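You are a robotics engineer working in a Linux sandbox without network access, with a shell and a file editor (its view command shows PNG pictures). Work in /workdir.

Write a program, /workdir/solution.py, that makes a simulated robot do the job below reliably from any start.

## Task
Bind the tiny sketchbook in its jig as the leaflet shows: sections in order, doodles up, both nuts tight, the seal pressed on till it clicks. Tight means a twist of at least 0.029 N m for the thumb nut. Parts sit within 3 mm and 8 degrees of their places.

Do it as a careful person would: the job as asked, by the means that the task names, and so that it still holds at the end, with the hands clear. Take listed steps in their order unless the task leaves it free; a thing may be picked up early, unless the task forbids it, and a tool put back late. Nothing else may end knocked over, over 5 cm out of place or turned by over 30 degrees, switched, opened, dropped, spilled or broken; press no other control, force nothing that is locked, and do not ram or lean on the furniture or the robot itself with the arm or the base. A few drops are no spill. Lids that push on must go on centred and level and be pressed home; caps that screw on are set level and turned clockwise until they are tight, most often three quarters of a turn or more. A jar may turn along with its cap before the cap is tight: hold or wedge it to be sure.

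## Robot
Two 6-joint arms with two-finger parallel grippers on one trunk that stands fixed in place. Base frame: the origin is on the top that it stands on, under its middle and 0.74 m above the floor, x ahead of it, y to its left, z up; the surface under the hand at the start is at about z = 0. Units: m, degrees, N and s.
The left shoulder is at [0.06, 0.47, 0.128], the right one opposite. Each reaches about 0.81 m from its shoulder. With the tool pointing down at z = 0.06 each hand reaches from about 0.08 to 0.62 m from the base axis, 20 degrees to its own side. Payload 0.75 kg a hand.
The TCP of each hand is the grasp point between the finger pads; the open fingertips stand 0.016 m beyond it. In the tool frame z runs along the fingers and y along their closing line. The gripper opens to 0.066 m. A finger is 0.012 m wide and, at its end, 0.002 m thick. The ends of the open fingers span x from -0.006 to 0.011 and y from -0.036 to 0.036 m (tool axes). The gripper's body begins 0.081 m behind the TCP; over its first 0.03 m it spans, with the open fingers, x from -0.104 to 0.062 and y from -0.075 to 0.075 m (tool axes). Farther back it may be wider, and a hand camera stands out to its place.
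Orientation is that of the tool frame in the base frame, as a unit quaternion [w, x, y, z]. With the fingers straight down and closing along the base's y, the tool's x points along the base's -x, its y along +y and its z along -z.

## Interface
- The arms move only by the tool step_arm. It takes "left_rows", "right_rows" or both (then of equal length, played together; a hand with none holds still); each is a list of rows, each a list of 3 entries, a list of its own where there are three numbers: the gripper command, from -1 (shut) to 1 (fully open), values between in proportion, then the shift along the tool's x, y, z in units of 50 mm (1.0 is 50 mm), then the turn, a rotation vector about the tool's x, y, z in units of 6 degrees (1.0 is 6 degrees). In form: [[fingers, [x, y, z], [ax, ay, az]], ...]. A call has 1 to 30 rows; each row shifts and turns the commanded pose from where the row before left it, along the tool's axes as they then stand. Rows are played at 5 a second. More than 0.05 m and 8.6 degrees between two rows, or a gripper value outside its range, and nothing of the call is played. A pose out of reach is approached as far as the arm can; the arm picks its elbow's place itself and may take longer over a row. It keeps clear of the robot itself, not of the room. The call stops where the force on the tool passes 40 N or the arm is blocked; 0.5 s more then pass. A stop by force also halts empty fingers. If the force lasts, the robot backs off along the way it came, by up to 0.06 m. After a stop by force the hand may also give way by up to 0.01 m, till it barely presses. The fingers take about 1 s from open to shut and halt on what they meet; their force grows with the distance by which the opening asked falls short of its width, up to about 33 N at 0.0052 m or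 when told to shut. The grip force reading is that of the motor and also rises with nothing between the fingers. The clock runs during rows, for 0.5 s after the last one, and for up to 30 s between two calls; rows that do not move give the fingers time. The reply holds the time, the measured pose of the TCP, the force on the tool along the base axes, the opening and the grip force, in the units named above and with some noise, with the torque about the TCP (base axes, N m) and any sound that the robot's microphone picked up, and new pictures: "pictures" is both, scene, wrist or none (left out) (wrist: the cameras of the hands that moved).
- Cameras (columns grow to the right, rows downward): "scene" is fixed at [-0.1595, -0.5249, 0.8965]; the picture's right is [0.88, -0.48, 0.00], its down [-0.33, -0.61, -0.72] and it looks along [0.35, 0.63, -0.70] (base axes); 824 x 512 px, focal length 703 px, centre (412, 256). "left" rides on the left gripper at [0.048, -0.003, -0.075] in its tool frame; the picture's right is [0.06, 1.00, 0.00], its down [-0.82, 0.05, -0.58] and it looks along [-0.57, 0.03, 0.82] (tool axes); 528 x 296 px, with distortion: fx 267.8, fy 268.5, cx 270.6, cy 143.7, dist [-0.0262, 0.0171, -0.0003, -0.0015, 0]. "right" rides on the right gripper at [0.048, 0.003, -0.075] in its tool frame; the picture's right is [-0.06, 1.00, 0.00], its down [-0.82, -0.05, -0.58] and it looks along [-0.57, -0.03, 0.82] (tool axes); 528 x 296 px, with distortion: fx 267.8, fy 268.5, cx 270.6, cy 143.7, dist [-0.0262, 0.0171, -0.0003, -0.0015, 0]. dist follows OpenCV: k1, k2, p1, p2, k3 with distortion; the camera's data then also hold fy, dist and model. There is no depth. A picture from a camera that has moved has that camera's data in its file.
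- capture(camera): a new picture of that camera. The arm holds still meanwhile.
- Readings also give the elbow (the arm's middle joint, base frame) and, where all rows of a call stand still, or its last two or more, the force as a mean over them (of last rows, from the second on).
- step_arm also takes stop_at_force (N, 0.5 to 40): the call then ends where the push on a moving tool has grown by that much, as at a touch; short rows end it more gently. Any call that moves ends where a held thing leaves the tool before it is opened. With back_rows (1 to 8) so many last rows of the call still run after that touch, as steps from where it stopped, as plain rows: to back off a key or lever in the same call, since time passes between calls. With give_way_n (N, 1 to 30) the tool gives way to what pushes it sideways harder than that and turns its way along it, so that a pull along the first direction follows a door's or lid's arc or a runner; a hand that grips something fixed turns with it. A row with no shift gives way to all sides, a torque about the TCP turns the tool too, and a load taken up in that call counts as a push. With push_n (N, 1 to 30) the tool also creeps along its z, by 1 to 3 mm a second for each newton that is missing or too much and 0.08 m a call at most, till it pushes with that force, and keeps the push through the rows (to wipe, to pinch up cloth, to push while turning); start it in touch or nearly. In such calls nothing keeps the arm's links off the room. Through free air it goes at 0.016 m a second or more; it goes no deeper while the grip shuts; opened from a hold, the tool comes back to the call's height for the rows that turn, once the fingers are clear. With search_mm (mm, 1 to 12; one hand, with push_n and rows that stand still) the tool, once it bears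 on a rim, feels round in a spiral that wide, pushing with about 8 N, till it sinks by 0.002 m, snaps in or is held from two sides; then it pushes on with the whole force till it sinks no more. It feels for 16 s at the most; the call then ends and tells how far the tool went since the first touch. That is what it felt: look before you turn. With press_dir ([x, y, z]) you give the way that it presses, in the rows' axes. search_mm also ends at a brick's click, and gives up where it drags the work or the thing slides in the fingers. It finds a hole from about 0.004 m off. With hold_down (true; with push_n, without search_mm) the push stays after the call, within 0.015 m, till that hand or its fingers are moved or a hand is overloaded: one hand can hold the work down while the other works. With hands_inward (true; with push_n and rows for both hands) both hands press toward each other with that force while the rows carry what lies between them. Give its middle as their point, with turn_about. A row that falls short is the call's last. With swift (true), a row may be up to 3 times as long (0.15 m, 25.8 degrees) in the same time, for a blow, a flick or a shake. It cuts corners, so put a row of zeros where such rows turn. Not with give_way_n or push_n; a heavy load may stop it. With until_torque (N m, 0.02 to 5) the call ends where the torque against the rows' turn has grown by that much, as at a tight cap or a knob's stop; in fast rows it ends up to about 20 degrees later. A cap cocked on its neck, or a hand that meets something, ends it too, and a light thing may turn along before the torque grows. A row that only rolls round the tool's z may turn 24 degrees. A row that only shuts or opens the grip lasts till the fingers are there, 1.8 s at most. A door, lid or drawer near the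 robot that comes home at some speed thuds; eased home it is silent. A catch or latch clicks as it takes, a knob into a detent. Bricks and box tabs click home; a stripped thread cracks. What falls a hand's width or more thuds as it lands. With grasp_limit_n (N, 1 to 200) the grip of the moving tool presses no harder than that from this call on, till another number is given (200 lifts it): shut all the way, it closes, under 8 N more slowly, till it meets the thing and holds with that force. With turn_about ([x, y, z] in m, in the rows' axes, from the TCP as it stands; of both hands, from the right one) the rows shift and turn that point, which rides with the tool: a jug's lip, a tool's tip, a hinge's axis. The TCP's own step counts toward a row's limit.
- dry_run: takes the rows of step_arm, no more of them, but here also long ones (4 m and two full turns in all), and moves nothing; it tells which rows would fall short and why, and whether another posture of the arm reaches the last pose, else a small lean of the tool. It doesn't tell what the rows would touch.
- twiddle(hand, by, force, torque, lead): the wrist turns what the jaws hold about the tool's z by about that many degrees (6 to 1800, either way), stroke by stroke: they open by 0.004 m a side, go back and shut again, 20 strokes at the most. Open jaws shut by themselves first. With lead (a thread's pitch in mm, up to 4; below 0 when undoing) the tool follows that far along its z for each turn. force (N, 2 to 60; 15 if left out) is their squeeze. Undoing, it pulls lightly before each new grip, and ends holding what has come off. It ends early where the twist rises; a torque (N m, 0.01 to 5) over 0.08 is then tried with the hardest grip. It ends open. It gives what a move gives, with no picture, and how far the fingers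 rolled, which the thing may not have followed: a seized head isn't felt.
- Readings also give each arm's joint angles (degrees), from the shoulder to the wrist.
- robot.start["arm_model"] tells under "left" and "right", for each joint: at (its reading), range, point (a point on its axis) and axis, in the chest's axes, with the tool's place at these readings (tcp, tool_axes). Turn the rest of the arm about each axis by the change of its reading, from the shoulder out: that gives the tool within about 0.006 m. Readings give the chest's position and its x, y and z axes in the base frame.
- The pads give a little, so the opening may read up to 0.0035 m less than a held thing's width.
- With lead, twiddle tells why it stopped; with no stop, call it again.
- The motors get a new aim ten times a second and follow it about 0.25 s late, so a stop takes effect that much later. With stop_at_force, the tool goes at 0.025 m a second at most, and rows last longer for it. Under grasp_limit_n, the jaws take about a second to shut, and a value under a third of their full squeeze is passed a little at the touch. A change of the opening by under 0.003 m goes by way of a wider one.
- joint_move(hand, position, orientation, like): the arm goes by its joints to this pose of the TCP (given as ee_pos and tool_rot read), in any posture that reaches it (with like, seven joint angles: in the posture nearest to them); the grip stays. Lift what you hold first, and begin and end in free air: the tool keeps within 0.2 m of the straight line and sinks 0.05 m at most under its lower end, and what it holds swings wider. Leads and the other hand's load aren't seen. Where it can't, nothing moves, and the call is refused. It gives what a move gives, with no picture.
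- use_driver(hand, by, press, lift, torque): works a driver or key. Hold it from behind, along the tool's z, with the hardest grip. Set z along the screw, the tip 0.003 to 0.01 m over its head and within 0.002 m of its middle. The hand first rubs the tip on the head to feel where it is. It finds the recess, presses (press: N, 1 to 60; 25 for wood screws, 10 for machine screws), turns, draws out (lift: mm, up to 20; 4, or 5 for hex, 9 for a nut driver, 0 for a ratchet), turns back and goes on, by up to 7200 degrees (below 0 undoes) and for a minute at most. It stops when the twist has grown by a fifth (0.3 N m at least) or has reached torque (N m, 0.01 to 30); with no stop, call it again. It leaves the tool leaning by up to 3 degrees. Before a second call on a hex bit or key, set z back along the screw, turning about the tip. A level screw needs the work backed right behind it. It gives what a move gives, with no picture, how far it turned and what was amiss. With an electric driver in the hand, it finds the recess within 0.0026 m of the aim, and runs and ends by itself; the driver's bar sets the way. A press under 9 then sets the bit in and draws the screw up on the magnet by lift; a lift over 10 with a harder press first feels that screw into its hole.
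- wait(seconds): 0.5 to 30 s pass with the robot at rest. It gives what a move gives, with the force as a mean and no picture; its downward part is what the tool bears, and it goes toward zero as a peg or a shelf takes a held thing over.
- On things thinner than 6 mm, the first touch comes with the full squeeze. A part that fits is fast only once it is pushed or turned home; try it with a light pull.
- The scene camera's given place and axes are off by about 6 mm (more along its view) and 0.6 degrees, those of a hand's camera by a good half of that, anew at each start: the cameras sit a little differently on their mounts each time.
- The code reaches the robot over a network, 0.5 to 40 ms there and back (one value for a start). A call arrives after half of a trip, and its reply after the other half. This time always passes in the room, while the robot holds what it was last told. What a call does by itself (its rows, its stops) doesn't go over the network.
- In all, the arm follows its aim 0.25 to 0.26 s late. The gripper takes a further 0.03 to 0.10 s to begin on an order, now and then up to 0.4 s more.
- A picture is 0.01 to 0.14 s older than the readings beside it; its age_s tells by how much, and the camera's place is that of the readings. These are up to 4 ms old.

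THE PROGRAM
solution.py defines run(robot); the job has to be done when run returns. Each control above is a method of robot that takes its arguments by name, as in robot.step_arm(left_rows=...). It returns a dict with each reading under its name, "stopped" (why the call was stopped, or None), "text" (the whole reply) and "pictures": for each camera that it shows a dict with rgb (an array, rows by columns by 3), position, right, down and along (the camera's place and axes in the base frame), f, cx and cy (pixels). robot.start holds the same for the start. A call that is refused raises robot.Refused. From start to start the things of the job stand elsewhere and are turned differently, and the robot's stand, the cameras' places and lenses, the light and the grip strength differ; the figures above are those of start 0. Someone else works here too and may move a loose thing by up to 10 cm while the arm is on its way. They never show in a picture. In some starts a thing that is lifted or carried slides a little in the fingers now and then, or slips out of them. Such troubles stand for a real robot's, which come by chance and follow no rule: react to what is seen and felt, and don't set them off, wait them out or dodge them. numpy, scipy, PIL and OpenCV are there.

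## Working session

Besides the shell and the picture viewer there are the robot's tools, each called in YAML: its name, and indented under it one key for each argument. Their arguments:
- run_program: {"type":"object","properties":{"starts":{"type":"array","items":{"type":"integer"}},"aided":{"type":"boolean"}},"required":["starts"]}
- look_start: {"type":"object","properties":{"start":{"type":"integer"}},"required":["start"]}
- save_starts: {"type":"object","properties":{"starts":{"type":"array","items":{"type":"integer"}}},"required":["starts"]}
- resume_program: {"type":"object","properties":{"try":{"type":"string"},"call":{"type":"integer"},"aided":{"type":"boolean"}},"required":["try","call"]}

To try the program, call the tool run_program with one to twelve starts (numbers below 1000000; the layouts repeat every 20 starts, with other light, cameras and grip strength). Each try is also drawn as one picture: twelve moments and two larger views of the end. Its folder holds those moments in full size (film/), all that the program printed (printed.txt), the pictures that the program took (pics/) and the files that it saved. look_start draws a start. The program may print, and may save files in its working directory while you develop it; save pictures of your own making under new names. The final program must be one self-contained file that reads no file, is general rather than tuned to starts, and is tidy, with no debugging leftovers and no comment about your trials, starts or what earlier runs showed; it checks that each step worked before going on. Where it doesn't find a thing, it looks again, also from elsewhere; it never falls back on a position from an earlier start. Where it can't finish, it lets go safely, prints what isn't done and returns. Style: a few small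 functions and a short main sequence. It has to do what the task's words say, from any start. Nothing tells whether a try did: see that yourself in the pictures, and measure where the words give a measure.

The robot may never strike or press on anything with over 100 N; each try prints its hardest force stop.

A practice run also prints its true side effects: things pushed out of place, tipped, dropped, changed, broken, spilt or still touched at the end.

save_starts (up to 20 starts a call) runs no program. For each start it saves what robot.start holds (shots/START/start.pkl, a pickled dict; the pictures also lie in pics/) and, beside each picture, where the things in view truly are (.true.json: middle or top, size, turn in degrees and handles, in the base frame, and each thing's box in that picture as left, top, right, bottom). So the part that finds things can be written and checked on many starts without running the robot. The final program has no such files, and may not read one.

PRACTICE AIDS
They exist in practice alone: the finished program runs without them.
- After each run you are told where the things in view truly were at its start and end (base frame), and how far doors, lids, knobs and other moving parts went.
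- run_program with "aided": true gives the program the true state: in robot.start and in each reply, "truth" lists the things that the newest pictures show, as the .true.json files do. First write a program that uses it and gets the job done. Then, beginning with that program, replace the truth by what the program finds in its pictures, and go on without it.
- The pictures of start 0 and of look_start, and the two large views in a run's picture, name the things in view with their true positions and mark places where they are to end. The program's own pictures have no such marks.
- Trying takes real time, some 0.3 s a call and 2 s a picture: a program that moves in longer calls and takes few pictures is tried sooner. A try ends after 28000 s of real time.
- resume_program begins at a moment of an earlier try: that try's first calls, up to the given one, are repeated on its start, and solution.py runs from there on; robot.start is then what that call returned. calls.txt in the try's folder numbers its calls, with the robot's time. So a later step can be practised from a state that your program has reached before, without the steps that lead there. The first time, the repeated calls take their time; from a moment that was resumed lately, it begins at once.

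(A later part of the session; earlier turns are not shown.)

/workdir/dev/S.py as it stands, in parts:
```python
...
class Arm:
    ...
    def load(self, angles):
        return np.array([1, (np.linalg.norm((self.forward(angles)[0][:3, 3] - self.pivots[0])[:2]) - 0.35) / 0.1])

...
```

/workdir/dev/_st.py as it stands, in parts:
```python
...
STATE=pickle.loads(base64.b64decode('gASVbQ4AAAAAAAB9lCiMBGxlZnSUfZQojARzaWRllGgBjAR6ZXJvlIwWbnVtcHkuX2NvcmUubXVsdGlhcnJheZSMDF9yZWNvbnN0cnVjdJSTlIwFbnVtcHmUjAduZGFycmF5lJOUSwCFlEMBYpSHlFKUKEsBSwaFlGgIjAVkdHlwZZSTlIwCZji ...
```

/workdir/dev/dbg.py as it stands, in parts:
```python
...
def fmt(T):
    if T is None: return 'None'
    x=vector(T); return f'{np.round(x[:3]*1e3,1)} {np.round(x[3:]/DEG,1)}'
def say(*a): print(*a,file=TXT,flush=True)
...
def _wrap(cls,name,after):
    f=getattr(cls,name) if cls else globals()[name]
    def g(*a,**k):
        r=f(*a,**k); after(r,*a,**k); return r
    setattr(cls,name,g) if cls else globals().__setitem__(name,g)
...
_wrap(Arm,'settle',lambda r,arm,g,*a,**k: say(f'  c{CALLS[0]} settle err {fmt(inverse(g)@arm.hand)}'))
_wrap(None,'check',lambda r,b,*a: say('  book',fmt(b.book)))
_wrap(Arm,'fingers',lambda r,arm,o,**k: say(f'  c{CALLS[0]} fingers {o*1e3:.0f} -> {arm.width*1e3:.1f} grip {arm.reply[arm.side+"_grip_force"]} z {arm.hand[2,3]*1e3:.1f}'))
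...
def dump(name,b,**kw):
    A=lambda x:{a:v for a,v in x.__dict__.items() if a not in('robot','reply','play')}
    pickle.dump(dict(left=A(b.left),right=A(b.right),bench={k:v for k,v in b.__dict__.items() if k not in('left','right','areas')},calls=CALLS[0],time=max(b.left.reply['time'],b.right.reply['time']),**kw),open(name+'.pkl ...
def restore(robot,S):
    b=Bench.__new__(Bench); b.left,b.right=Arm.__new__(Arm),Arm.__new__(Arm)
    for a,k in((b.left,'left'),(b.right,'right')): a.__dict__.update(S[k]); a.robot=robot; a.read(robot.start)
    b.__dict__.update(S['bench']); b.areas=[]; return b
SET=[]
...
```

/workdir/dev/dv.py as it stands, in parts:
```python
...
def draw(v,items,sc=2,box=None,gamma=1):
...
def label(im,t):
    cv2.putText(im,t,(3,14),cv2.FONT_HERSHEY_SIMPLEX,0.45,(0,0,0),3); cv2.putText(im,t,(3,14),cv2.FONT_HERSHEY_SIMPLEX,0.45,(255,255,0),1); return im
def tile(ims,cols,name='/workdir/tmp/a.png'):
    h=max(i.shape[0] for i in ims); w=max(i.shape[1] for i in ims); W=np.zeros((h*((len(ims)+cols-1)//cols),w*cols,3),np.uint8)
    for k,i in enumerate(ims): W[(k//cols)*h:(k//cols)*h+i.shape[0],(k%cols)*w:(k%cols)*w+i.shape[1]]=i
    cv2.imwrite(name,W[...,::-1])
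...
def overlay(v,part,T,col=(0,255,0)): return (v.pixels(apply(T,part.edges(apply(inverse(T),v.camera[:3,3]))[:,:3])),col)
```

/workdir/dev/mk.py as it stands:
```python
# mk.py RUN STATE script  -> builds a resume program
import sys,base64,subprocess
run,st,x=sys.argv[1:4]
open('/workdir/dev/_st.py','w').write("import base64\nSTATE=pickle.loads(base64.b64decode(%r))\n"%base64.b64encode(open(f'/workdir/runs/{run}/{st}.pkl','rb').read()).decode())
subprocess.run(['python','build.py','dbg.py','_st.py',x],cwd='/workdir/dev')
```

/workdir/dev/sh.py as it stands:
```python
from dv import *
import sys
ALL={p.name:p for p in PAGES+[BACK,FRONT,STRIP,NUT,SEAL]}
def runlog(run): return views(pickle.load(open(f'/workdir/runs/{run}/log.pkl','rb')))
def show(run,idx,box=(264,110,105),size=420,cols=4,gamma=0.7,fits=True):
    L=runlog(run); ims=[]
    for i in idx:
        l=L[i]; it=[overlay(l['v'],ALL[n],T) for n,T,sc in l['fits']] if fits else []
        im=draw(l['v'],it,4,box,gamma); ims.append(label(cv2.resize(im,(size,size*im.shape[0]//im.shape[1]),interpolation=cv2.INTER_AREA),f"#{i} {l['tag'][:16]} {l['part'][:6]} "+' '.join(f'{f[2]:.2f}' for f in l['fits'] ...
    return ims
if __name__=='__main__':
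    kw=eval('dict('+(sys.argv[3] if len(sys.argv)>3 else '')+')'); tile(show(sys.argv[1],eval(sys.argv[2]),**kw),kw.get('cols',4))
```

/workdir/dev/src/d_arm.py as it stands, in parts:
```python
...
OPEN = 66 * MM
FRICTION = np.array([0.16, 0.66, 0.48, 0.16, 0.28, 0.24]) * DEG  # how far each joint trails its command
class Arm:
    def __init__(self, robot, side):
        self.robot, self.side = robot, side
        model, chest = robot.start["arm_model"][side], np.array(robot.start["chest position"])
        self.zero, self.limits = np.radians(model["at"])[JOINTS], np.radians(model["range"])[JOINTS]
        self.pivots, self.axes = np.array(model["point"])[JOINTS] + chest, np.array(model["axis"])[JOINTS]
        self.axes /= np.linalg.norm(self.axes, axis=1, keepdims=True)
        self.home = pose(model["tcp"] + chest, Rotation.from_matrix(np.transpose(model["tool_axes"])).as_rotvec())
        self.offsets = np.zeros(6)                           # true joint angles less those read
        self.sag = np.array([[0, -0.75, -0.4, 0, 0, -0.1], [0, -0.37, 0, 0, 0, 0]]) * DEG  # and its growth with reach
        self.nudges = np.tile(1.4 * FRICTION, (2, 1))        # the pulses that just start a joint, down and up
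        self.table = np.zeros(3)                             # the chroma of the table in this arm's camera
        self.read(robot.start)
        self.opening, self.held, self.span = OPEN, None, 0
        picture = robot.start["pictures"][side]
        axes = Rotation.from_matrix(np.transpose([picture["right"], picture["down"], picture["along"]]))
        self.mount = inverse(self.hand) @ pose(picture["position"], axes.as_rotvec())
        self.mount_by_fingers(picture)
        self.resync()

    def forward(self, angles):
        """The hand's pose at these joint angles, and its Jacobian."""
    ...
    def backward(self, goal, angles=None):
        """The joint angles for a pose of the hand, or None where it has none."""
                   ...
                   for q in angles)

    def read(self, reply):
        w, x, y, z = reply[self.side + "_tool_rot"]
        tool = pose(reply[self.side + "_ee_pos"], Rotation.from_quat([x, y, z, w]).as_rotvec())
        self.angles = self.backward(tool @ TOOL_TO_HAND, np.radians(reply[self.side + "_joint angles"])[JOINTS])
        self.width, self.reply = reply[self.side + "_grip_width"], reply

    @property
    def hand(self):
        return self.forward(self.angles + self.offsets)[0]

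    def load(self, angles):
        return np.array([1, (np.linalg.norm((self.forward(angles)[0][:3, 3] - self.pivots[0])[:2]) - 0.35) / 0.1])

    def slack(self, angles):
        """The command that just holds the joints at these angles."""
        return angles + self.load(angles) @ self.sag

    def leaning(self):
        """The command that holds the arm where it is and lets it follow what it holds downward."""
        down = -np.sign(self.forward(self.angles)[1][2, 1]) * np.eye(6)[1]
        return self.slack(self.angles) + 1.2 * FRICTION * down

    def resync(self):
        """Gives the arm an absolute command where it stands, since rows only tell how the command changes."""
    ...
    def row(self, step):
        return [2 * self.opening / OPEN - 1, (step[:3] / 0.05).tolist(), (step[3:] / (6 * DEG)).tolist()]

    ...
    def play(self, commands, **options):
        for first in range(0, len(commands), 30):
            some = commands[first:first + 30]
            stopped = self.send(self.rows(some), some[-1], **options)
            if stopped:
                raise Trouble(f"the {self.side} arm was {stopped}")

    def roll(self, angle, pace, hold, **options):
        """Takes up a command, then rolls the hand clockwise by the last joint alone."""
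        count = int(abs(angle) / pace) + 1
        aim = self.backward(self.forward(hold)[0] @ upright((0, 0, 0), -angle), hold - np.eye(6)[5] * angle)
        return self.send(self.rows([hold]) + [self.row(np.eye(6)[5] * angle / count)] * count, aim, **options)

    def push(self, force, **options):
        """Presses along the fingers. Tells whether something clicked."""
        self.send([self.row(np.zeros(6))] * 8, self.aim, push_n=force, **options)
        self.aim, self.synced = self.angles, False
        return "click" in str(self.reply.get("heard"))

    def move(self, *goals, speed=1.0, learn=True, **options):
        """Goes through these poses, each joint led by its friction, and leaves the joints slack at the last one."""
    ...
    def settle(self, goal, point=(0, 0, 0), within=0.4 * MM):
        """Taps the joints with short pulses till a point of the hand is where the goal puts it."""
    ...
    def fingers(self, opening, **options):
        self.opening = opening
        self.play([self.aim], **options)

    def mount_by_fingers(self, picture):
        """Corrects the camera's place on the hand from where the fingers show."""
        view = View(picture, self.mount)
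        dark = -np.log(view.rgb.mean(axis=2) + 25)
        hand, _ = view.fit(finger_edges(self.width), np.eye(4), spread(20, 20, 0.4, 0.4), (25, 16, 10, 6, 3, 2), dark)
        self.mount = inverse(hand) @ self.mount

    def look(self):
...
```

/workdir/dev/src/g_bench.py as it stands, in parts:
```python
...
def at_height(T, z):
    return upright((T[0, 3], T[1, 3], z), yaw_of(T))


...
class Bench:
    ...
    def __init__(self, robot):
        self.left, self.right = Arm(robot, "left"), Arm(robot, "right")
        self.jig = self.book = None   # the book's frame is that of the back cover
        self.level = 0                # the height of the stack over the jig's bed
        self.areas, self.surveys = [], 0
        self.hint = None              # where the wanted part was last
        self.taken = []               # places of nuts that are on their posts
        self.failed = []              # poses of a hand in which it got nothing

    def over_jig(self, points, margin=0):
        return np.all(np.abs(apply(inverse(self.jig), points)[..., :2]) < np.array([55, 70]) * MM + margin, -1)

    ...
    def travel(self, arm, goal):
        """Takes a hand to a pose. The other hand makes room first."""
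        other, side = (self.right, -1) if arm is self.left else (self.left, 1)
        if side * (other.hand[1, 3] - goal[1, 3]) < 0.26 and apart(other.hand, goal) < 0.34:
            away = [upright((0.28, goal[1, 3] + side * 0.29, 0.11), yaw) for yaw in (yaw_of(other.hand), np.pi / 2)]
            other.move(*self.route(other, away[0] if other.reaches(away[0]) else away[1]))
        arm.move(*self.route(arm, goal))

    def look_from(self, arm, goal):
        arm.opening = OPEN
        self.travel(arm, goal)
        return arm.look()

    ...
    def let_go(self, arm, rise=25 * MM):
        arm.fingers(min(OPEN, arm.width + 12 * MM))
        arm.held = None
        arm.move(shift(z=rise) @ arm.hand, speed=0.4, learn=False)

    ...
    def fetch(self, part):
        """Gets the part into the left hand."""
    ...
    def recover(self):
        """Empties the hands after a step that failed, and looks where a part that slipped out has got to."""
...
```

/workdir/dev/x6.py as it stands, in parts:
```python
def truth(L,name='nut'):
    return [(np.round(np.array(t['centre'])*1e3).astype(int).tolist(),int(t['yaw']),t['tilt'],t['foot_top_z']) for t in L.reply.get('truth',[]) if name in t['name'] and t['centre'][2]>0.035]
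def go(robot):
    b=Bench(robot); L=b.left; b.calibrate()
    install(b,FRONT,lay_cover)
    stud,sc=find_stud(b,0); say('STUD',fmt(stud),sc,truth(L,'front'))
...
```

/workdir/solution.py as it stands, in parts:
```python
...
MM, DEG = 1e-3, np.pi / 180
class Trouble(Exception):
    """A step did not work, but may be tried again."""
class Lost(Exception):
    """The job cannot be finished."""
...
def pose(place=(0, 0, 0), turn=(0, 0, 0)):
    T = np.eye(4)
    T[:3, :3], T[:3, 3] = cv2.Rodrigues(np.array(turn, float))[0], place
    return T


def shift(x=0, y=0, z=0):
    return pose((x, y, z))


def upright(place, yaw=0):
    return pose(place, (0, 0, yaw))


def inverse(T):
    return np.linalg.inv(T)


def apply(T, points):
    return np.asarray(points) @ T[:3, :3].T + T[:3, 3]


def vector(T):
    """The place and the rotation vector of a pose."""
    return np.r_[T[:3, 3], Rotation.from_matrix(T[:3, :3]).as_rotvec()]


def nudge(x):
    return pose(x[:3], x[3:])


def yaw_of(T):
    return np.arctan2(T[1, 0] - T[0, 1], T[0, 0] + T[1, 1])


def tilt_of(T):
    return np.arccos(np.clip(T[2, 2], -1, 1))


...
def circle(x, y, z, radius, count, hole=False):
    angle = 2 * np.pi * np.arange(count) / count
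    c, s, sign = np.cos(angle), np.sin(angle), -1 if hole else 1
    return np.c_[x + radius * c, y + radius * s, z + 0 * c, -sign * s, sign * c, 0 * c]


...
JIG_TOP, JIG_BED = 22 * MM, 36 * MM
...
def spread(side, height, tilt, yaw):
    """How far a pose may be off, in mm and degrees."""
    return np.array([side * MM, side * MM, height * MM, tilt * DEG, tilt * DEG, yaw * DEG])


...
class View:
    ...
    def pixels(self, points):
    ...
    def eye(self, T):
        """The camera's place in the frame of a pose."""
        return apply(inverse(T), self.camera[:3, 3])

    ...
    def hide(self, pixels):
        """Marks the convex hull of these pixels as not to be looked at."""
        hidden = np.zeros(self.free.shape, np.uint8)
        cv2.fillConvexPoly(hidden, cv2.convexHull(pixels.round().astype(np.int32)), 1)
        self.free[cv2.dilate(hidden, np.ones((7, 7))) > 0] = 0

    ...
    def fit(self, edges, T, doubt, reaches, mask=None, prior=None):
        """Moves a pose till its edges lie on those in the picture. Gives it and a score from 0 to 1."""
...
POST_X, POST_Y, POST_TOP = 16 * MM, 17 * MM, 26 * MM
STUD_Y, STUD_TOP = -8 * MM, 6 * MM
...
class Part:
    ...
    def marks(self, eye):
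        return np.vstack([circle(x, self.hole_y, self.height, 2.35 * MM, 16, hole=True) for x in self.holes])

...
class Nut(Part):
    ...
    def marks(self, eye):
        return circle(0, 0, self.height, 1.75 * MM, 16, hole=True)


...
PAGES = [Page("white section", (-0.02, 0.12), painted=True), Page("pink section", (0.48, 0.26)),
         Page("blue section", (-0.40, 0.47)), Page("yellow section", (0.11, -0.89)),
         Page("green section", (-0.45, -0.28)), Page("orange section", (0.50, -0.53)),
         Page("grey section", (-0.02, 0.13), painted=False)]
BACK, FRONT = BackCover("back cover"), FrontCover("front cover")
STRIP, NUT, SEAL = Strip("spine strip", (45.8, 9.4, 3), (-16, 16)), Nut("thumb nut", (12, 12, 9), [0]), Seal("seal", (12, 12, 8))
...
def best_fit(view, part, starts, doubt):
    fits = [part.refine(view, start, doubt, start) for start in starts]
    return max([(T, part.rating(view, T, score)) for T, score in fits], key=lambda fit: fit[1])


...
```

View /workdir/tmp/a.png

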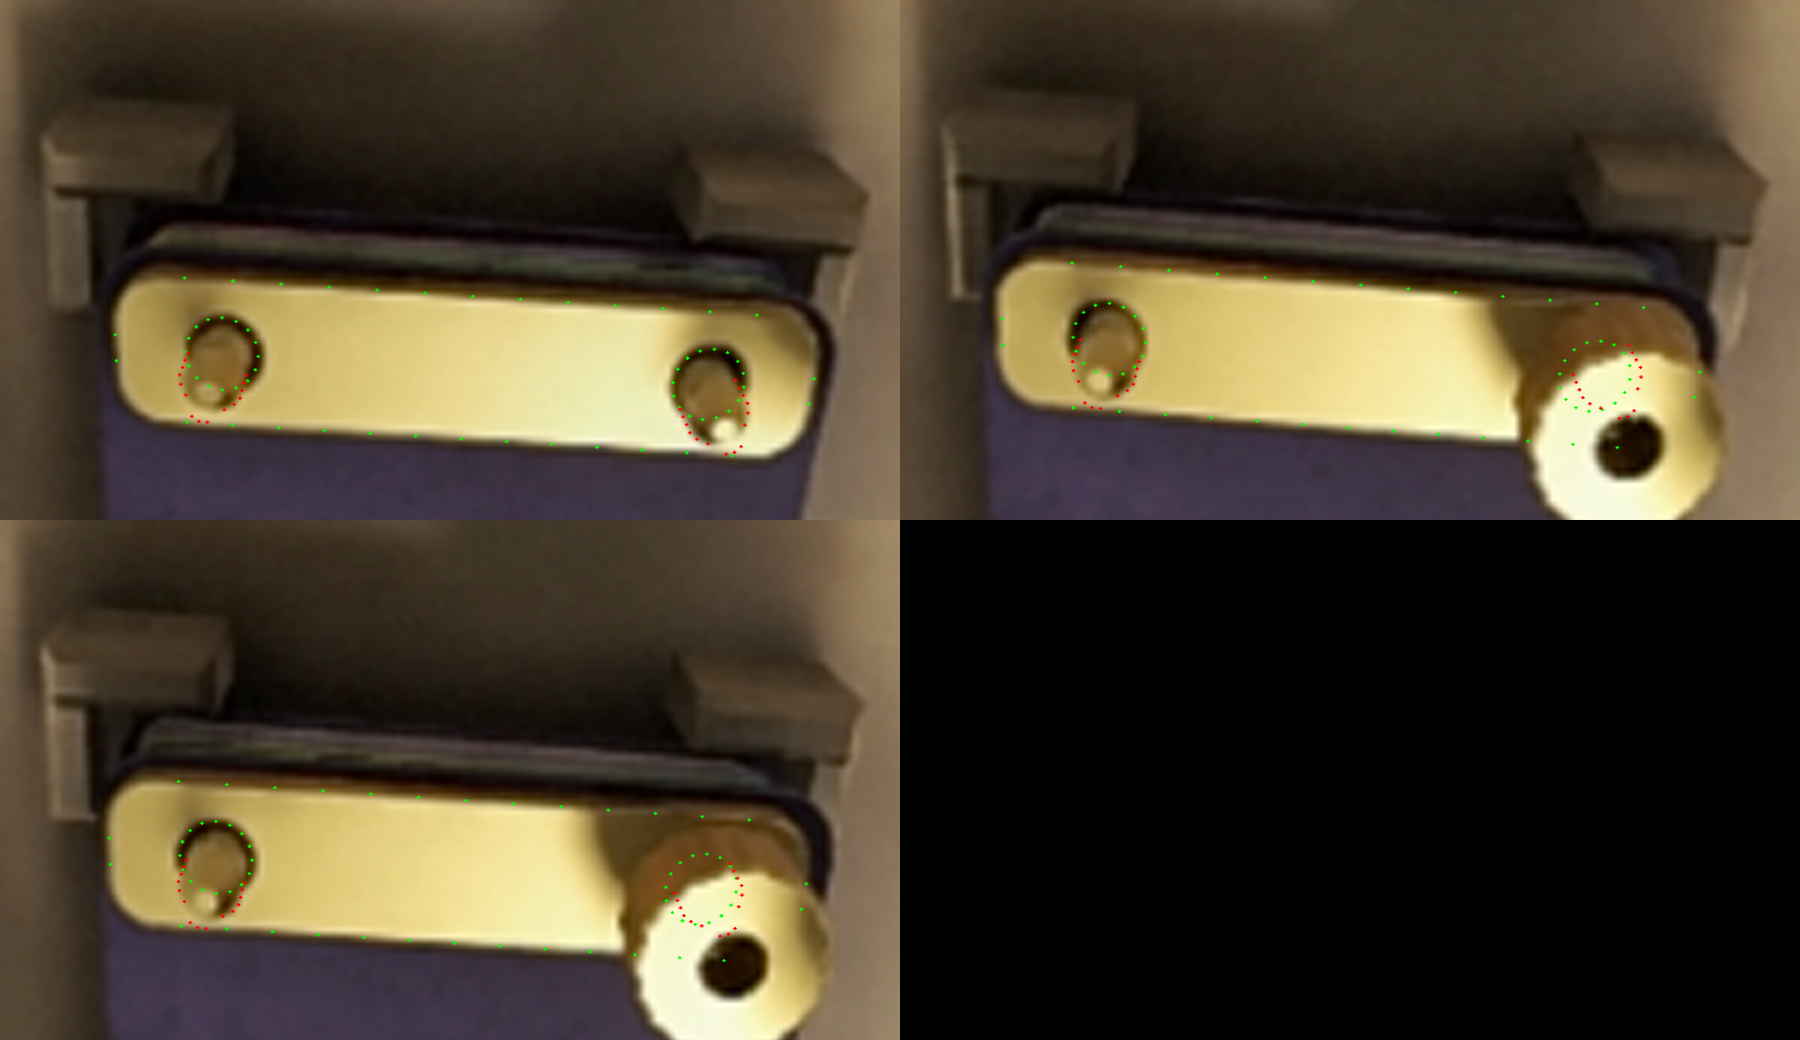

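```bash
cd /workdir/dev; cat > src/h_job.py <<'E'
# ---------------------------------------------------------------- binding

def measure(bench, part):
    """Looks how the part sits in the left hand."""
    arm = bench.left
    view, T = arm.look(), arm.hand @ arm.held
    if part.round:
        T, score = best_fit(view, part, [T], spread(3, 0.1, 0.1, 0.01) * [0.1, 1, 1, 1, 1, 1])
    else:
        T, score = best_fit(view, part, [T @ pose(turn=(x * DEG, 0, 0)) for x in (0, 8, 16, -8)], spread(3, 1.5, 4, 3))
    if score < 0.35:
        raise Trouble(f"the {part.name} has shifted in the fingers")
    arm.held = inverse(arm.hand) @ T


def enter(bench, part, goal, depth):
    """Lines the held part up just over a pose, then dips it with the shoulder, which moves it least aside."""
    arm = bench.left
    bench.travel(arm, shift(z=10 * MM) @ goal @ inverse(arm.held))
    measure(bench, part)
    angles = arm.backward(goal @ inverse(arm.held))
    up = np.eye(6)[1] / arm.forward(angles)[1][2, 1]
    over = arm.forward(angles + 2.5 * MM * up)[0]
    arm.move(over, speed=0.2)
    arm.settle(over, apply(arm.held, (0, part.hole_y, 0)))
    arm.move(arm.forward(arm.angles + arm.offsets - (2.5 * MM + depth) * up)[0], speed=0.06, learn=False)


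def inspect(bench):
    """Looks at the book from over the posts."""
    return bench.look_from(bench.left, bench.book @ shift(y=6 * MM, z=POST_TOP + 10 * MM))


def verify(bench, view, part, goal, allowed):
    """Makes sure that a part lies where it should. Gives its pose."""
    leans = [pose(turn=(x * DEG, y * DEG, 0)) for x, y in ((0, 0), (5, 0), (-5, 0), (0, 5), (0, -5))]
    T, score = best_fit(view, part, goal @ np.array(leans), spread(3, 1.5, 3, 3))
    if score < 0.4 or np.any(np.abs(vector(inverse(goal) @ T)) > allowed):
        bench.hint = T
        raise Trouble(f"the {part.name} does not lie in its place")
    return T


def follow_posts(bench, view):
    """Takes note of where the posts stand. They hardly show against the strip, but that fits them closely."""
    if STRIP in bench.stack:
        for nut in bench.taken:
            view.hide(view.pixels(apply(nut, np.vstack([circle(0, 0, z, 7 * MM, 12)[:, :3] for z in (0, NUT.height)]))))
        strip = bench.book @ shift(0, POST_Y, bench.level - STRIP.height)
        starts = [strip @ shift(y=y * MM) for y in (0, -2, 2)]
        T, score = best_fit(view, STRIP, starts, spread(2, 0.1, 0.1, 2))
        if score > 0.4:
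            bench.book = at_height(T @ shift(y=-POST_Y), JIG_BED)
    else:
        T, score = view.fit(BACK.marks(view.eye(bench.book)), bench.book, spread(2, 0.1, 0.1, 2), (3, 2, 1.5))
        if score > 0.7:
            bench.book = bench.book @ nudge(0.5 * vector(inverse(bench.book) @ T))


def lay_cover(bench, part):
    """Lays the back cover between the jig's guides."""
    bed = bench.jig @ shift(z=JIG_BED)
    enter(bench, part, bed @ shift(z=4 * MM), 4 * MM)
    bench.let_go(bench.left, 22 * MM)
    view = inspect(bench)
    T = verify(bench, view, part, bed, spread(2, 2.5, 3, 2.5))
    bench.book = best_fit(view, part, [at_height(T, JIG_BED)], spread(2, 0.1, 0.1, 2))[0]
    bench.stack.append(part)
    follow_posts(bench, view)


def thread(bench, part):
    """Puts a part over both posts and lays it on the stack."""
    arm, on = bench.left, bench.book @ shift(y=POST_Y - part.hole_y)
    if arm.held[0, 0] < 0:
        on = on @ upright((0, 0, 0), np.pi)
    enter(bench, part, on @ shift(z=POST_TOP), 5 * MM)
    measure(bench, part)
    if apply(inverse(bench.book) @ arm.hand @ arm.held, (0, part.hole_y, 0))[2] > POST_TOP - 2 * MM:
        raise Trouble(f"the {part.name} missed the posts")
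    arm.move(on @ shift(z=bench.level + max(0, arm.held[2, 3]) + 0.7 * MM) @ inverse(arm.held), speed=0.1, learn=False)
    bench.let_go(arm, POST_TOP - bench.level)
    view = inspect(bench)
    verify(bench, view, part, on @ shift(z=bench.level), spread(2.5, 3.5, 6, 5))
    bench.stack.append(part)
    follow_posts(bench, view)


def dip(bench, part, tip, depth):
    """Lowers a round part over the tip of a pin. Where it only bears on the tip, it is tried a little aside."""
    arm = bench.left
    arm.clicked = False
    for x, y in ((0, 0), (0, 0.9), (0, -0.9), (0.9, 0), (-0.9, 0)):
        enter(bench, part, tip @ shift(x * MM, y * MM), depth)
        if arm.clicked or (inverse(tip) @ arm.hand @ arm.held)[2, 3] < -1.5 * MM:
            return
    raise Trouble(f"the {part.name} does not go on")


def turn_nut(arm, seat, angle):
    """Takes the nut anew and turns it clockwise, bearing lightly on it. Tells whether its twist ended the stroke."""
    stand = lambda: upright(apply(seat, (0, 0, 3 * MM)), yaw_of(arm.hand))
    arm.release(20 * MM)
    if not arm.synced or tilt_of(arm.hand) > 1.5 * DEG:
        arm.move(stand(), speed=0.2, learn=False)
    arm.roll(min(0, arm.roll_left() - angle), 23 * DEG, arm.slack(arm.angles))
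    arm.settle(stand(), within=0.5 * MM)
    arm.fingers(0, grasp_limit_n=15)
    if abs(arm.width - NUT.width + MM) > 1.5 * MM:
        raise Trouble("the fingers did not close on the nut")
    return "torque" in arm.roll(angle, 12 * DEG, arm.leaning(), until_torque=0.035)


def screw(bench, part):
    """Starts a nut on a free post and turns it till the twist stops two strokes in a row."""
    arm = bench.left
    seat = bench.book @ shift(-POST_X if bench.taken else POST_X, POST_Y, bench.level)
    dip(bench, part, seat @ shift(z=POST_TOP - bench.level), 4.5 * MM)
    arm.roll(min(arm.roll_left(), 180 * DEG), 15 * DEG, arm.leaning())
    stops = 0
    for _ in range(14):
        stops = stops + 1 if turn_nut(arm, seat, (30 if stops else 330) * DEG) else 0
        if stops == 2:
            break
    bench.let_go(arm, 15 * MM)
    bench.taken.append(seat)
    view = inspect(bench)
    best_fit(view, part, [seat], spread(0.3, 3, 0.1, 0.01))
    follow_posts(bench, view)
    find_stud(bench, view)


def find_stud(bench, view):
    """Takes note of where the tip of the front cover's stud is."""
    tip = bench.book @ shift(0, STUD_Y, bench.level - STRIP.height - FRONT.height + STUD_TOP)
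    fits = [view.fit(circle(0, 0, 0, 1.3 * MM, 16), tip @ shift(x * MM, y * MM), spread(2, 0.01, 0.01, 0.01), (3, 2, 1.5),
                     view.tints[..., 2]) for x in (-1, 0, 1) for y in (-1.5, 0, 1.5)]
    bench.stud = max(fits + [(tip, 0.2)], key=lambda fit: fit[1])[0]


def press(bench, part):
    """Sets the seal on the stud and presses it till it clicks."""
    arm = bench.left
    dip(bench, part, bench.stud, 3.5 * MM)
    arm.fingers(0, grasp_limit_n=25)
    for force in (3, 6, 12):
        arm.push(force)
        if arm.clicked:
            break
    else:
        raise Trouble("the seal does not click")
    bench.let_go(arm, 20 * MM)
    verify(bench, inspect(bench), part, bench.stud @ shift(z=FRONT.height - STUD_TOP), spread(2, 3, 10, 180))


def install(bench, part, put):
    """Fetches a part and puts it in, and tries again if that fails."""
    for attempt in range(8):
        try:
            if attempt:
                bench.recover()
            bench.fetch(part)
            return put(bench, part)
        except Trouble as trouble:
            print(f"{part.name}: {trouble}")
    raise Lost(f"the {part.name} could not be put in")
E
python - <<'E'
def sub(f,a,b,n=1):
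    s=open(f).read(); assert s.count(a)>=1,(f,a); open(f,'w').write(s.replace(a,b) if n==0 else s.replace(a,b,n))
sub('src/g_bench.py','''        self.level = 0                # the height of the stack over the jig's bed
''','''        self.stud = None              # the tip of the stud on the front cover
        self.stack = []               # the parts that lie on the jig's bed, from the lowest up
''')
sub('src/g_bench.py','''    def over_jig(self''','''    @property
    def level(self):
        return sum(part.height for part in self.stack)

    def over_jig(self''')
sub('src/g_bench.py','''        arm.fingers(min(OPEN, arm.width + 12 * MM))
        arm.held = None
''','''        arm.release(min(OPEN, arm.width + 12 * MM))
''')
sub('src/d_arm.py','''    def mount_by_fingers''','''    def release(self, opening):
        """Stops bearing on things, then opens the fingers."""
        self.play([self.slack(self.angles)])
        self.held = None
        self.fingers(opening)

    def mount_by_fingers''')
sub('src/d_arm.py','''        """Presses along the fingers. Tells whether something clicked."""''','''        """Presses along the fingers."""''')
sub('src/d_arm.py','''        return "click" in str(self.reply.get("heard"))
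''','''''')
sub('src/d_arm.py','''    def roll(self''','''    def roll_left(self):
        """How far the hand can still roll clockwise."""
        return self.angles[5] + 165 * DEG

    def roll(self''')
sub('src/d_arm.py','''        self.width, self.reply = reply[self.side + "_grip_width"], reply
''','''        self.width, self.reply = reply[self.side + "_grip_width"], reply
        self.clicked |= any(sound in str(reply.get("heard")) for sound in ("snap", "click"))
''')
sub('src/d_arm.py','''        self.read(robot.start)
        self.opening, self.held, self.span = OPEN, None, 0
''','''        self.opening, self.held, self.span, self.clicked = OPEN, None, 0, False
        self.read(robot.start)
''')
sub('dbg.py',"_wrap(None,'check',lambda r,b,*a: say('  book',fmt(b.book)))","_wrap(None,'follow_posts',lambda r,b,*a: say('  book',fmt(b.book)))\n_wrap(None,'find_stud',lambda r,b,*a: say('  stud',fmt(inverse(b.book)@b.stud)))\n_wrap(None,'enter',lambda r,b,part,goal,d: say('  DIP',part.name,fmt(inverse(goal)@b.left.hand@b.left.held),'held',fmt(b.left.held)))")
sub('dbg.py',"bench={k:v for k,v in b.__dict__.items() if k not in('left','right','areas')}","bench={k:v for k,v in b.__dict__.items() if k not in('left','right','areas','stack')},stack=len(b.stack)")
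sub('dbg.py',"a.__dict__.update(S[k]); a.robot=robot;","a.clicked=False; a.__dict__.update(S[k]); a.robot=robot;")
sub('dbg.py',"b.__dict__.update(S['bench']); b.areas=[];","b.__dict__.update({k:v for k,v in S['bench'].items() if k!='level'}); b.stack=([BACK]+PAGES+[FRONT,STRIP])[:S.get('stack',10)]; b.areas=[];")
open('dbg.py','a').write('''def truth(L,name='nut'):
    return [(np.round(np.array(t['centre'])*1e3).astype(int).tolist(),int(t['yaw']),t['tilt'],t['foot_top_z'][0]) for t in L.reply.get('truth',[]) if name in t['name'] and (t['centre'][2]>0.035 or name=='jig')]
_wrap(Arm,'roll',lambda r,L,angle,*a,**k: angle>0 and say('  R',round(angle/DEG),'left %.0f'%(L.roll_left()/DEG),fmt(L.hand),'Mz',L.reply['left_wrist_torque'][2],'w',L.width,'t',L.reply['time'],'STOPPED'*bool(r)))
_wrap(Arm,'push',lambda r,L,f,**k: say('  PUSH',f,L.clicked,fmt(L.hand)))
''')
E
cat > x7.py <<'E'
def go(robot):
    b=restore(robot,STATE); L=b.left
    for a in (b.left,b.right): a.sag=np.array([[0, -0.75, -0.4, 0, 0, -0.1], [0, -0.37, 0, 0, 0, 0]]) * DEG; a.nudges=np.tile(1.4*FRICTION,(2,1)); a.resync()
    L.span=L.width
    b.book=upright((0.3118,0.2029,JIG_BED),1.6*DEG)
    def pic(n='nut'):
        v=L.look(); say('T',truth(L,n),truth(L,'back')[:1],truth(L,'jig')); return v
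    _wrap(None,'turn_nut',lambda *a:pic())
    L.held=shift(0,0.6*MM,0)
    screw(b,NUT); dump('nut1',b)
    install(b,NUT,screw); dump('nut2',b)
    install(b,SEAL,press); dump('seal',b); pic('seal')
    seat=b.taken[0]; b.travel(L,seat@shift(z=20*MM)); L.opening=20*MM; L.move(seat@shift(z=3*MM),speed=0.2)
    for force,tq in ((15,0.05),(15,0.07),(20,0.1),(33,0.15),(33,0.25)):
        L.release(20*MM); L.move(seat@shift(z=3*MM),speed=0.3); L.settle(seat@shift(z=3*MM)); L.fingers(0,grasp_limit_n=force)
        L.roll(30*DEG,3*DEG,L.leaning(),until_torque=tq); say('T',force,tq); pic()
    b.let_go(L)
E
python mk.py 014_start0 nut x7.py; python -c "import ast;ast.parse(open('/workdir/solution.py').read())"
```

```text
(no output)
```

resume_program:
  try: "014_start0"
  call: 335
  aided: true

```text
start 0: the program ran to its end; ended at 1508 s after 468 calls; force stops 0; side effects: none; picture: runs/022_start0/film.png
truly, at the start (base frame, m): back cover middle [0.174, 0.239, 0.013], turned -176.0 degrees; page section middle [0.355, 0.429, 0.016], turned -86.0 degrees; page section middle [0.247, -0.146, 0.016], turned -95.0 degrees; page section middle [0.266, 0.501, 0.016], turned -86.0 degrees; page section middle [0.253, -0.068, 0.016], turned -95.0 degrees; page section middle [0.361, 0.351, 0.016], turned -86.0 degrees; page section middle [0.277, 0.345, 0.016], turned -86.0 degrees; page section middle [0.259, 0.01, 0.016], turned -95.0 degrees; front cover middle [0.343, 0.003, 0.018], turned -95.0 degrees; spine strip middle [0.331, -0.152, 0.017], turned -95.0 degrees; thumb nut middle [0.413, -0.021, 0.017], turned -95.0 degrees; thumb nut middle [0.409, -0.08, 0.017], turned -95.0 degrees; round seal middle [0.404, -0.14, 0.016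], turned -95.0 degrees; yellow t-shirt middle [0.311, -0.379, 0.037], its own corners (two of the hem, then the upper outer ends) [[0.23, -0.334, 0.002], [0.398, -0.31, 0.012], [0.376, -0.364, 0.001], [0.276, -0.38, 0.001]], the middle of its top edge [0.398, -0.439, 0.006], 19% lying open; binding parts board middle [0.345, 0.428, 0.008], turned -86.0 degrees; binding jig middle [0.31, 0.2, 0.02], turned -90.0 degrees
truly, at the end (base frame, m): back cover middle [0.309, 0.2, 0.049], turned -91.0 degrees; page section middle [0.31, 0.2, 0.039], turned -90.0 degrees; page section middle [0.31, 0.2, 0.04], turned -90.0 degrees; page section middle [0.31, 0.2, 0.042], turned -90.0 degrees; page section middle [0.309, 0.2, 0.044], turned -91.0 degrees; page section middle [0.31, 0.2, 0.045], turned -91.0 degrees; page section middle [0.309, 0.2, 0.047], turned -91.0 degrees; front cover middle [0.309, 0.2, 0.053], turned -92.0 degrees; spine strip middle [0.309, 0.217, 0.053], turned 89.0 degrees; thumb nut middle [0.325, 0.216, 0.059], turned 178.0 degrees; thumb nut middle [0.293, 0.217, 0.059], turned -177.0 degrees; round seal middle [0.309, 0.192, 0.056], turned 130.0 degrees; binding jig middle [0.309, 0.2, 0.02], turned -90.0 degrees; yellow t-shirt middle [0.311, -0.379, 0.037], its own corners (two of the hem, then the upper outer ends) [[0.23, -0.334, 0.002], [0.398, -0.31, 0.012], [0.376, -0.364, 0.001], [0.276, -0.38, 0.001]], the middle of its top edge [0.398, -0.439, 0.006], 19% lying open; binding parts board middle [0.327, -0.074, 0.008], turned -95.0 degrees; binding parts board middle [0.345, 0.428, 0.008], turned -86.0 degrees
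thumb nut: the thumb nut has shifted in the fingers
```

```bash
cd /workdir/runs; grep -E "^T |  R |DIP|PUSH|TROUBLE|SOUND|STATE|book|stud|fit " 022_start0/log.txt | sed 's/  */ /g' | awk '/^ R /{printf "%s",$0; next}{print}' | cut -c1-250
```

```text
 fit thumb nut [327.5 219.8 72.5] [-0.2 -0.4 1.3] score 0.41
 DIP thumb nut [-0.7 1.1 -2.6] [0.4 0.2 0.1] held [ 0. 0.9 -0. ] [ 0. -0. 0.]
 R 120 left 0 [326.6 219.9 58.4] [ 0.2 0.6 -117.6] Mz -0.04 w 0.0112 t 674.9  R 330 left -1 [328.2 218.9 55.3] [ -0.1 0.8 -118.8] Mz 0.04 w 0.0104 t 695.4 T [([326, 217, 62], 173, 1, 0.058)] [([310, 200, 49], -90, 1, 0.036)] [([310, 200, 20], -90, 0,
 R 330 left -1 [326.8 219.8 56.1] [ -0. 0.9 -119.2] Mz 0.03 w 0.0107 t 718.0 T [([326, 217, 62], -146, 1, 0.057)] [([310, 201, 49], -90, 1, 0.036)] [([310, 200, 20], -90, 0, 0.0)]
 R 330 left -1 [326.5 219.7 55.8] [ -0.1 0.8 -118.7] Mz -0.01 w 0.0112 t 737.6 T [([326, 217, 61], -114, 0, 0.056)] [([310, 200, 49], -90, 0, 0.036)] [([310, 200, 20], -90, 0, 0.0)]
 R 330 left -1 [326.6 219.5 55.6] [ -0.1 0.8 -118.8] Mz -0.03 w 0.0109 t 752.1 T [([326, 217, 60], -88, 0, 0.056)] [([310, 200, 49], -90, 0, 0.036)] [([310, 200, 20], -90, 0, 0.0)]
 R 330 left -2 [327.6 219.4 55.4] [ 0.1 0.6 -119.5] Mz 0.0 w 0.0107 t 766.8 T [([327, 217, 60], -54, 1, 0.055)] [([310, 200, 49], -90, 1, 0.036)] [([310, 200, 20], -90, 0, 0.0)]
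 R 330 left -2 [326.6 219.5 55.9] [ 0.2 0.5 -120. ] Mz 0.02 w 0.0109 t 783.5 T [([326, 217, 59], -21, 0, 0.055)] [([310, 200, 49], -90, 0, 0.036)] [([310, 200, 20], -90, 0, 0.0)]
 R 330 left 27 [335.4 225.9 57.3] [ 1.2 -0.5 -90.8] Mz 0.0 w 0.0 t 798.9 STOPPEDT [([325, 223, 60], -141, 16, 0.053)] [([309, 204, 54], -90, 16, 0.035)] [([310, 200, 20], -90, 0, 0.0)]
 R 330 left 60 [334.3 225.3 56.2] [ 0.6 -0.1 -56.8] Mz -0.01 w 0.0 t 817.4 STOPPEDT [([325, 217, 60], -142, 1, 0.055)] [([309, 200, 49], -89, 1, 0.036)] [([310, 200, 20], -90, 0, 0.0)]
 R 330 left 15 [335.3 223.9 56.9] [ 0.6 -0.5 -101.5] Mz -0.05 w 0.0 t 837.8 STOPPEDT [([325, 223, 60], -156, 16, 0.053)] [([309, 204, 54], -90, 16, 0.035)] [([310, 200, 20], -90, 0, 0.0)]
 R 330 left 53 [335.2 225.3 56. ] [ 0.5 -0.4 -64.4] Mz -0.05 w 0.0 t 864.9 STOPPEDT [([325, 218, 59], -156, 3, 0.054)] [([309, 201, 50], -89, 3, 0.036)] [([310, 200, 20], -90, 0, 0.0)]
 R 330 left 12 [334.9 224.2 56.7] [ 0.4 -0.7 -104.8] Mz 0.04 w 0.0 t 883.8 STOPPEDT [([324, 224, 60], -158, 17, 0.053)] [([309, 205, 55], -90, 17, 0.035)] [([309, 200, 20], -90, 0, 0.0)]
 R 330 left 49 [334.7 225.4 56.8] [ 1. -0.4 -68.6] Mz -0.08 w 0.0 t 902.0 STOPPEDT [([324, 219, 60], -157, 5, 0.055)] [([309, 201, 51], -89, 5, 0.036)] [([309, 200, 20], -90, 0, 0.0)]
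 R 330 left 47 [334.5 225.5 57.5] [ 0.7 -0.2 -70.1] Mz -0.06 w 0.0 t 926.8 STOPPEDT [([324, 219, 60], -159, 6, 0.055)] [([309, 201, 51], -89, 6, 0.036)] [([309, 200, 20], -90, 0, 0.0)]
 R 330 left 53 [334.5 225. 57.6] [ 0.5 -0.4 -63.7] Mz -0.01 w 0.0 t 946.9 STOPPEDT [([324, 218, 60], -159, 3, 0.055)] [([309, 201, 51], -89, 3, 0.036)] [([309, 200, 20], -90, 0, 0.0)]
 fit thumb nut [327. 220.1 52.5] [ 0. -0. 1.6] score 0.28
 fit spine strip [310. 220.4 51.2] [0. 0. 2.1] score 0.60
 book [310.6 203.4 36. ] [0. 0. 2.1]
 stud [-0.1 -7.8 19.2] [-0. -0. -0.]
STATE nut1 956.2
 fit thumb nut [294.1 220.6 72.8] [-0.1 -0. 2.2] score 0.30
TROUBLE the thumb nut has shifted in the fingers
 fit thumb nut [295.1 219.6 71.7] [-0. 0.1 2. ] score 0.58
 DIP thumb nut [-0.2 0.1 -3.6] [0.6 0.3 0.2] held [ 0.1 -0.4 -1. ] [ 0. 0. -0.]
 R 124 left 1 [294.3 218.7 58.9] [ 0.1 0.7 -121.3] Mz -0.06 w 0.0109 t 1068.9  R 330 left 1 [294.8 218.2 56.8] [ 0. 1. -120.7] Mz 0.07 w 0.0107 t 1093.8 T [([326, 217, 59], -160, 0, 0.054), ([294, 217, 62], 171, 0, 0.058)] [([310, 200, 49], -90, 0, 0
 R 330 left 1 [293.8 219. 55.2] [ -0.1 1.3 -121.4] Mz 0.07 w 0.0107 t 1113.3 T [([326, 217, 59], -160, 0, 0.054), ([294, 216, 62], -147, 0, 0.057)] [([310, 200, 49], -89, 0, 0.036)] [([309, 200, 20], -90, 0, 0.0)]
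 R 330 left -1 [293.9 218.9 56. ] [ -0.2 1.2 -122.5] Mz 0.03 w 0.0104 t 1131.6 T [([325, 217, 59], -160, 0, 0.054), ([293, 217, 61], -102, 0, 0.057)] [([310, 200, 49], -89, 0, 0.036)] [([309, 200, 20], -90, 0, 0.0)]
 R 330 left -1 [294. 218.7 56.3] [ -0.2 1.2 -122.8] Mz 0.07 w 0.0109 t 1149.7 T [([326, 217, 59], -160, 0, 0.054), ([294, 216, 60], -69, 0, 0.056)] [([310, 200, 49], -90, 0, 0.036)] [([309, 200, 20], -90, 0, 0.0)]
 R 330 left -2 [293.5 219. 55.3] [ -0.2 1.4 -123.5] Mz 0.06 w 0.0109 t 1169.5 T [([326, 216, 59], -160, 0, 0.054), ([294, 216, 60], -47, 0, 0.055)] [([310, 200, 49], -90, 0, 0.036)] [([309, 200, 20], -90, 0, 0.0)]
 R 330 left -2 [293.6 219.3 56.3] [ 0. 1.4 -123.8] Mz 0.07 w 0.0104 t 1193.1 T [([326, 217, 59], -160, 0, 0.054), ([294, 216, 59], -13, 0, 0.055)] [([310, 200, 49], -90, 0, 0.036)] [([309, 200, 20], -90, 0, 0.0)]
 R 330 left 165 [294.8 218.5 56.8] [ 0.8 0.4 43.9] Mz -0.08 w 0.0109 t 1206.5 STOPPEDT [([325, 217, 59], -160, 0, 0.054), ([293, 217, 59], -149, 0, 0.054)] [([310, 201, 49], -89, 0, 0.036)] [([309, 200, 20], -90, 0, 0.0)]
 R 30 left 137 [293.6 222.4 56.7] [ 0.4 0.3 15.8] Mz 0.06 w 0.0096 t 1217.7 T [([326, 216, 59], -160, 0, 0.054), ([294, 216, 59], -150, 0, 0.055)] [([310, 200, 49], -90, 0, 0.036)] [([309, 200, 20], -90, 0, 0.0)]
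 R 330 left 34 [302.4 224.3 56.4] [ 0.8 -0.2 -87. ] Mz 0.01 w 0.0 t 1238.0 STOPPEDT [([324, 220, 61], -160, 8, 0.056), ([292, 220, 59], -161, 8, 0.054)] [([308, 202, 52], -90, 8, 0.035)] [([309, 200, 20], -90, 0, 0.0)]
 R 330 left 53 [301. 223.6 56.3] [ 0.3 -0.4 -68.2] Mz -0.03 w 0.0 t 1263.0 STOPPEDT [([323, 218, 63], -159, 6, 0.057), ([291, 218, 60], -164, 6, 0.054)] [([308, 201, 52], -89, 6, 0.036)] [([309, 200, 20], -90, 0, 0.0)]
 R 330 left 43 [302.1 224. 56.3] [ 0.6 -0.5 -77.7] Mz 0.02 w 0.0 t 1283.2 STOPPEDT [([323, 221, 62], -160, 9, 0.056), ([291, 220, 60], -173, 9, 0.054)] [([308, 203, 53], -90, 9, 0.035)] [([309, 200, 20], -90, 0, 0.0)]
 R 330 left 38 [302.8 224. 55.8] [ 1. -0.3 -83.6] Mz -0.03 w 0.0 t 1302.5 STOPPEDT [([323, 221, 61], -160, 10, 0.055), ([292, 221, 59], -174, 10, 0.054)] [([308, 203, 53], -90, 10, 0.035)] [([309, 200, 20], -90, 0, 0.0)]
 R 330 left 67 [300.4 224.8 55.3] [ 0.6 -0. -54.1] Mz 0.01 w 0.0 t 1322.6 STOPPEDT [([324, 216, 61], -160, 3, 0.056), ([292, 216, 59], -176, 3, 0.054)] [([308, 200, 50], -90, 3, 0.036)] [([309, 200, 20], -90, 0, 0.0)]
 R 330 left 37 [302.3 224.4 56.1] [ 0.7 -0.6 -83.6] Mz 0.04 w 0.0 t 1342.1 STOPPEDT [([323, 221, 61], -160, 11, 0.056), ([291, 221, 59], -176, 11, 0.054)] [([308, 203, 54], -90, 11, 0.035)] [([309, 200, 20], -90, 0, 0.0)]
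 fit thumb nut [293.7 219.9 55.5] [-0. -0. 2.1] score 0.42
 fit spine strip [310. 219.7 51.2] [ 0. -0. 1.3] score 0.52
 book [310.4 202.8 36. ] [0. 0. 1.3]
 stud [-0.5 -7.6 19.2] [-0. -0. -0.]
STATE nut2 1352.4
 fit seal [309.5 196.2 63.8] [0.1 0.1 1.4] score 0.52
 DIP seal [-0.5 -0.2 -3.5] [0.2 0.4 0.3] held [ 0. 1.7 -1.8] [-0. 0. 0.]
 SOUND snap
 PUSH 3 True [310.9 192.4 52.8] [-0.2 -0.1 1.4]
 fit seal [310.5 194.1 51.4] [-0.1 4.8 1.3] score 0.92
STATE seal 1426.0
T [([309, 192, 56], 131, 0, 0.052)] [([309, 200, 49], -90, 0, 0.036)] [([309, 200, 20], -90, 0, 0.0)]
 R 30 left 90 [328.3 222. 57. ] [ 0.2 -0.2 -27.4] Mz 0.12 w 0.0101 t 1438.0 T 15 0.05
T [([325, 216, 59], -162, 0, 0.055), ([293, 217, 59], -178, 0, 0.055)] [([309, 200, 49], -91, 0, 0.036)] [([309, 200, 20], -90, 0, 0.0)]
 R 30 left 90 [328.3 220.9 56.8] [ 0.1 0. -27.2] Mz 0.13 w 0.0109 t 1454.1 T 15 0.07
T [([326, 216, 59], -163, 0, 0.054), ([294, 217, 59], -178, 0, 0.055)] [([309, 200, 49], -91, 0, 0.036)] [([309, 200, 20], -90, 0, 0.0)]
 R 30 left 90 [328.2 221.1 57.1] [ 0.1 0. -27.9] Mz 0.11 w 0.0109 t 1469.2 T 20 0.1
T [([326, 216, 59], -163, 0, 0.054), ([294, 217, 59], -178, 0, 0.055)] [([309, 200, 49], -91, 0, 0.036)] [([309, 200, 20], -90, 0, 0.0)]
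 R 30 left 91 [327.3 219.7 56.7] [ -0.2 -0.1 -26.8] Mz 0.2 w 0.0101 t 1482.0 T 33 0.15
T [([326, 216, 59], 179, 0, 0.054), ([294, 217, 59], -178, 0, 0.054)] [([309, 200, 49], -91, 0, 0.036)] [([309, 200, 20], -90, 0, 0.0)]
 R 30 left 92 [327.3 219.3 57.2] [ 0. -0.4 -26.5] Mz 0.23 w 0.0101 t 1504.0 T 33 0.25
T [([326, 216, 59], 178, 0, 0.054), ([294, 217, 59], -178, 0, 0.055)] [([309, 200, 49], -91, 0, 0.036)] [([309, 200, 20], -90, 0, 0.0)]
```

```bash
cd /workdir/dev; cat > /workdir/tmp/z.py <<'E'
import sys; sys.path.insert(0,'/workdir/dev')
from sh import *
ims=[]
for run in ('022_start0',):
  L=runlog(run)
  for i,l in enumerate(L):
    f=[f for f in l['fits'] if f[0]=='thumb nut']
    if f and 'scan' not in l['tag']:
        v=l['v']; T=f[0][1]; c=v.pixels(apply(T,[(0,0,0.006)]))[0]
        ims.append(label(draw(v,[overlay(v,NUT,T,(255,0,0))],5,(c[0],c[1],30),0.7),f"#{i} {l['tag'][:8]} {f[0][2]:.2f}"))
tile(ims,5)
E
python /workdir/tmp/z.py; python - <<'E'
import pickle,numpy as np
S=pickle.load(open('/workdir/runs/022_start0/settle.pkl','rb')); print([len(s) for s in S])
E
```

```text
[7, 6, 5, 3, 1, 1, 1, 2, 3, 2, 11, 1, 3, 8, 2, 0, 0, 5, 7, 3, 1, 1, 3, 5, 1, 2, 6, 8, 2, 2, 1, 1, 0, 1, 4, 1, 4, 4, 1, 11]
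```

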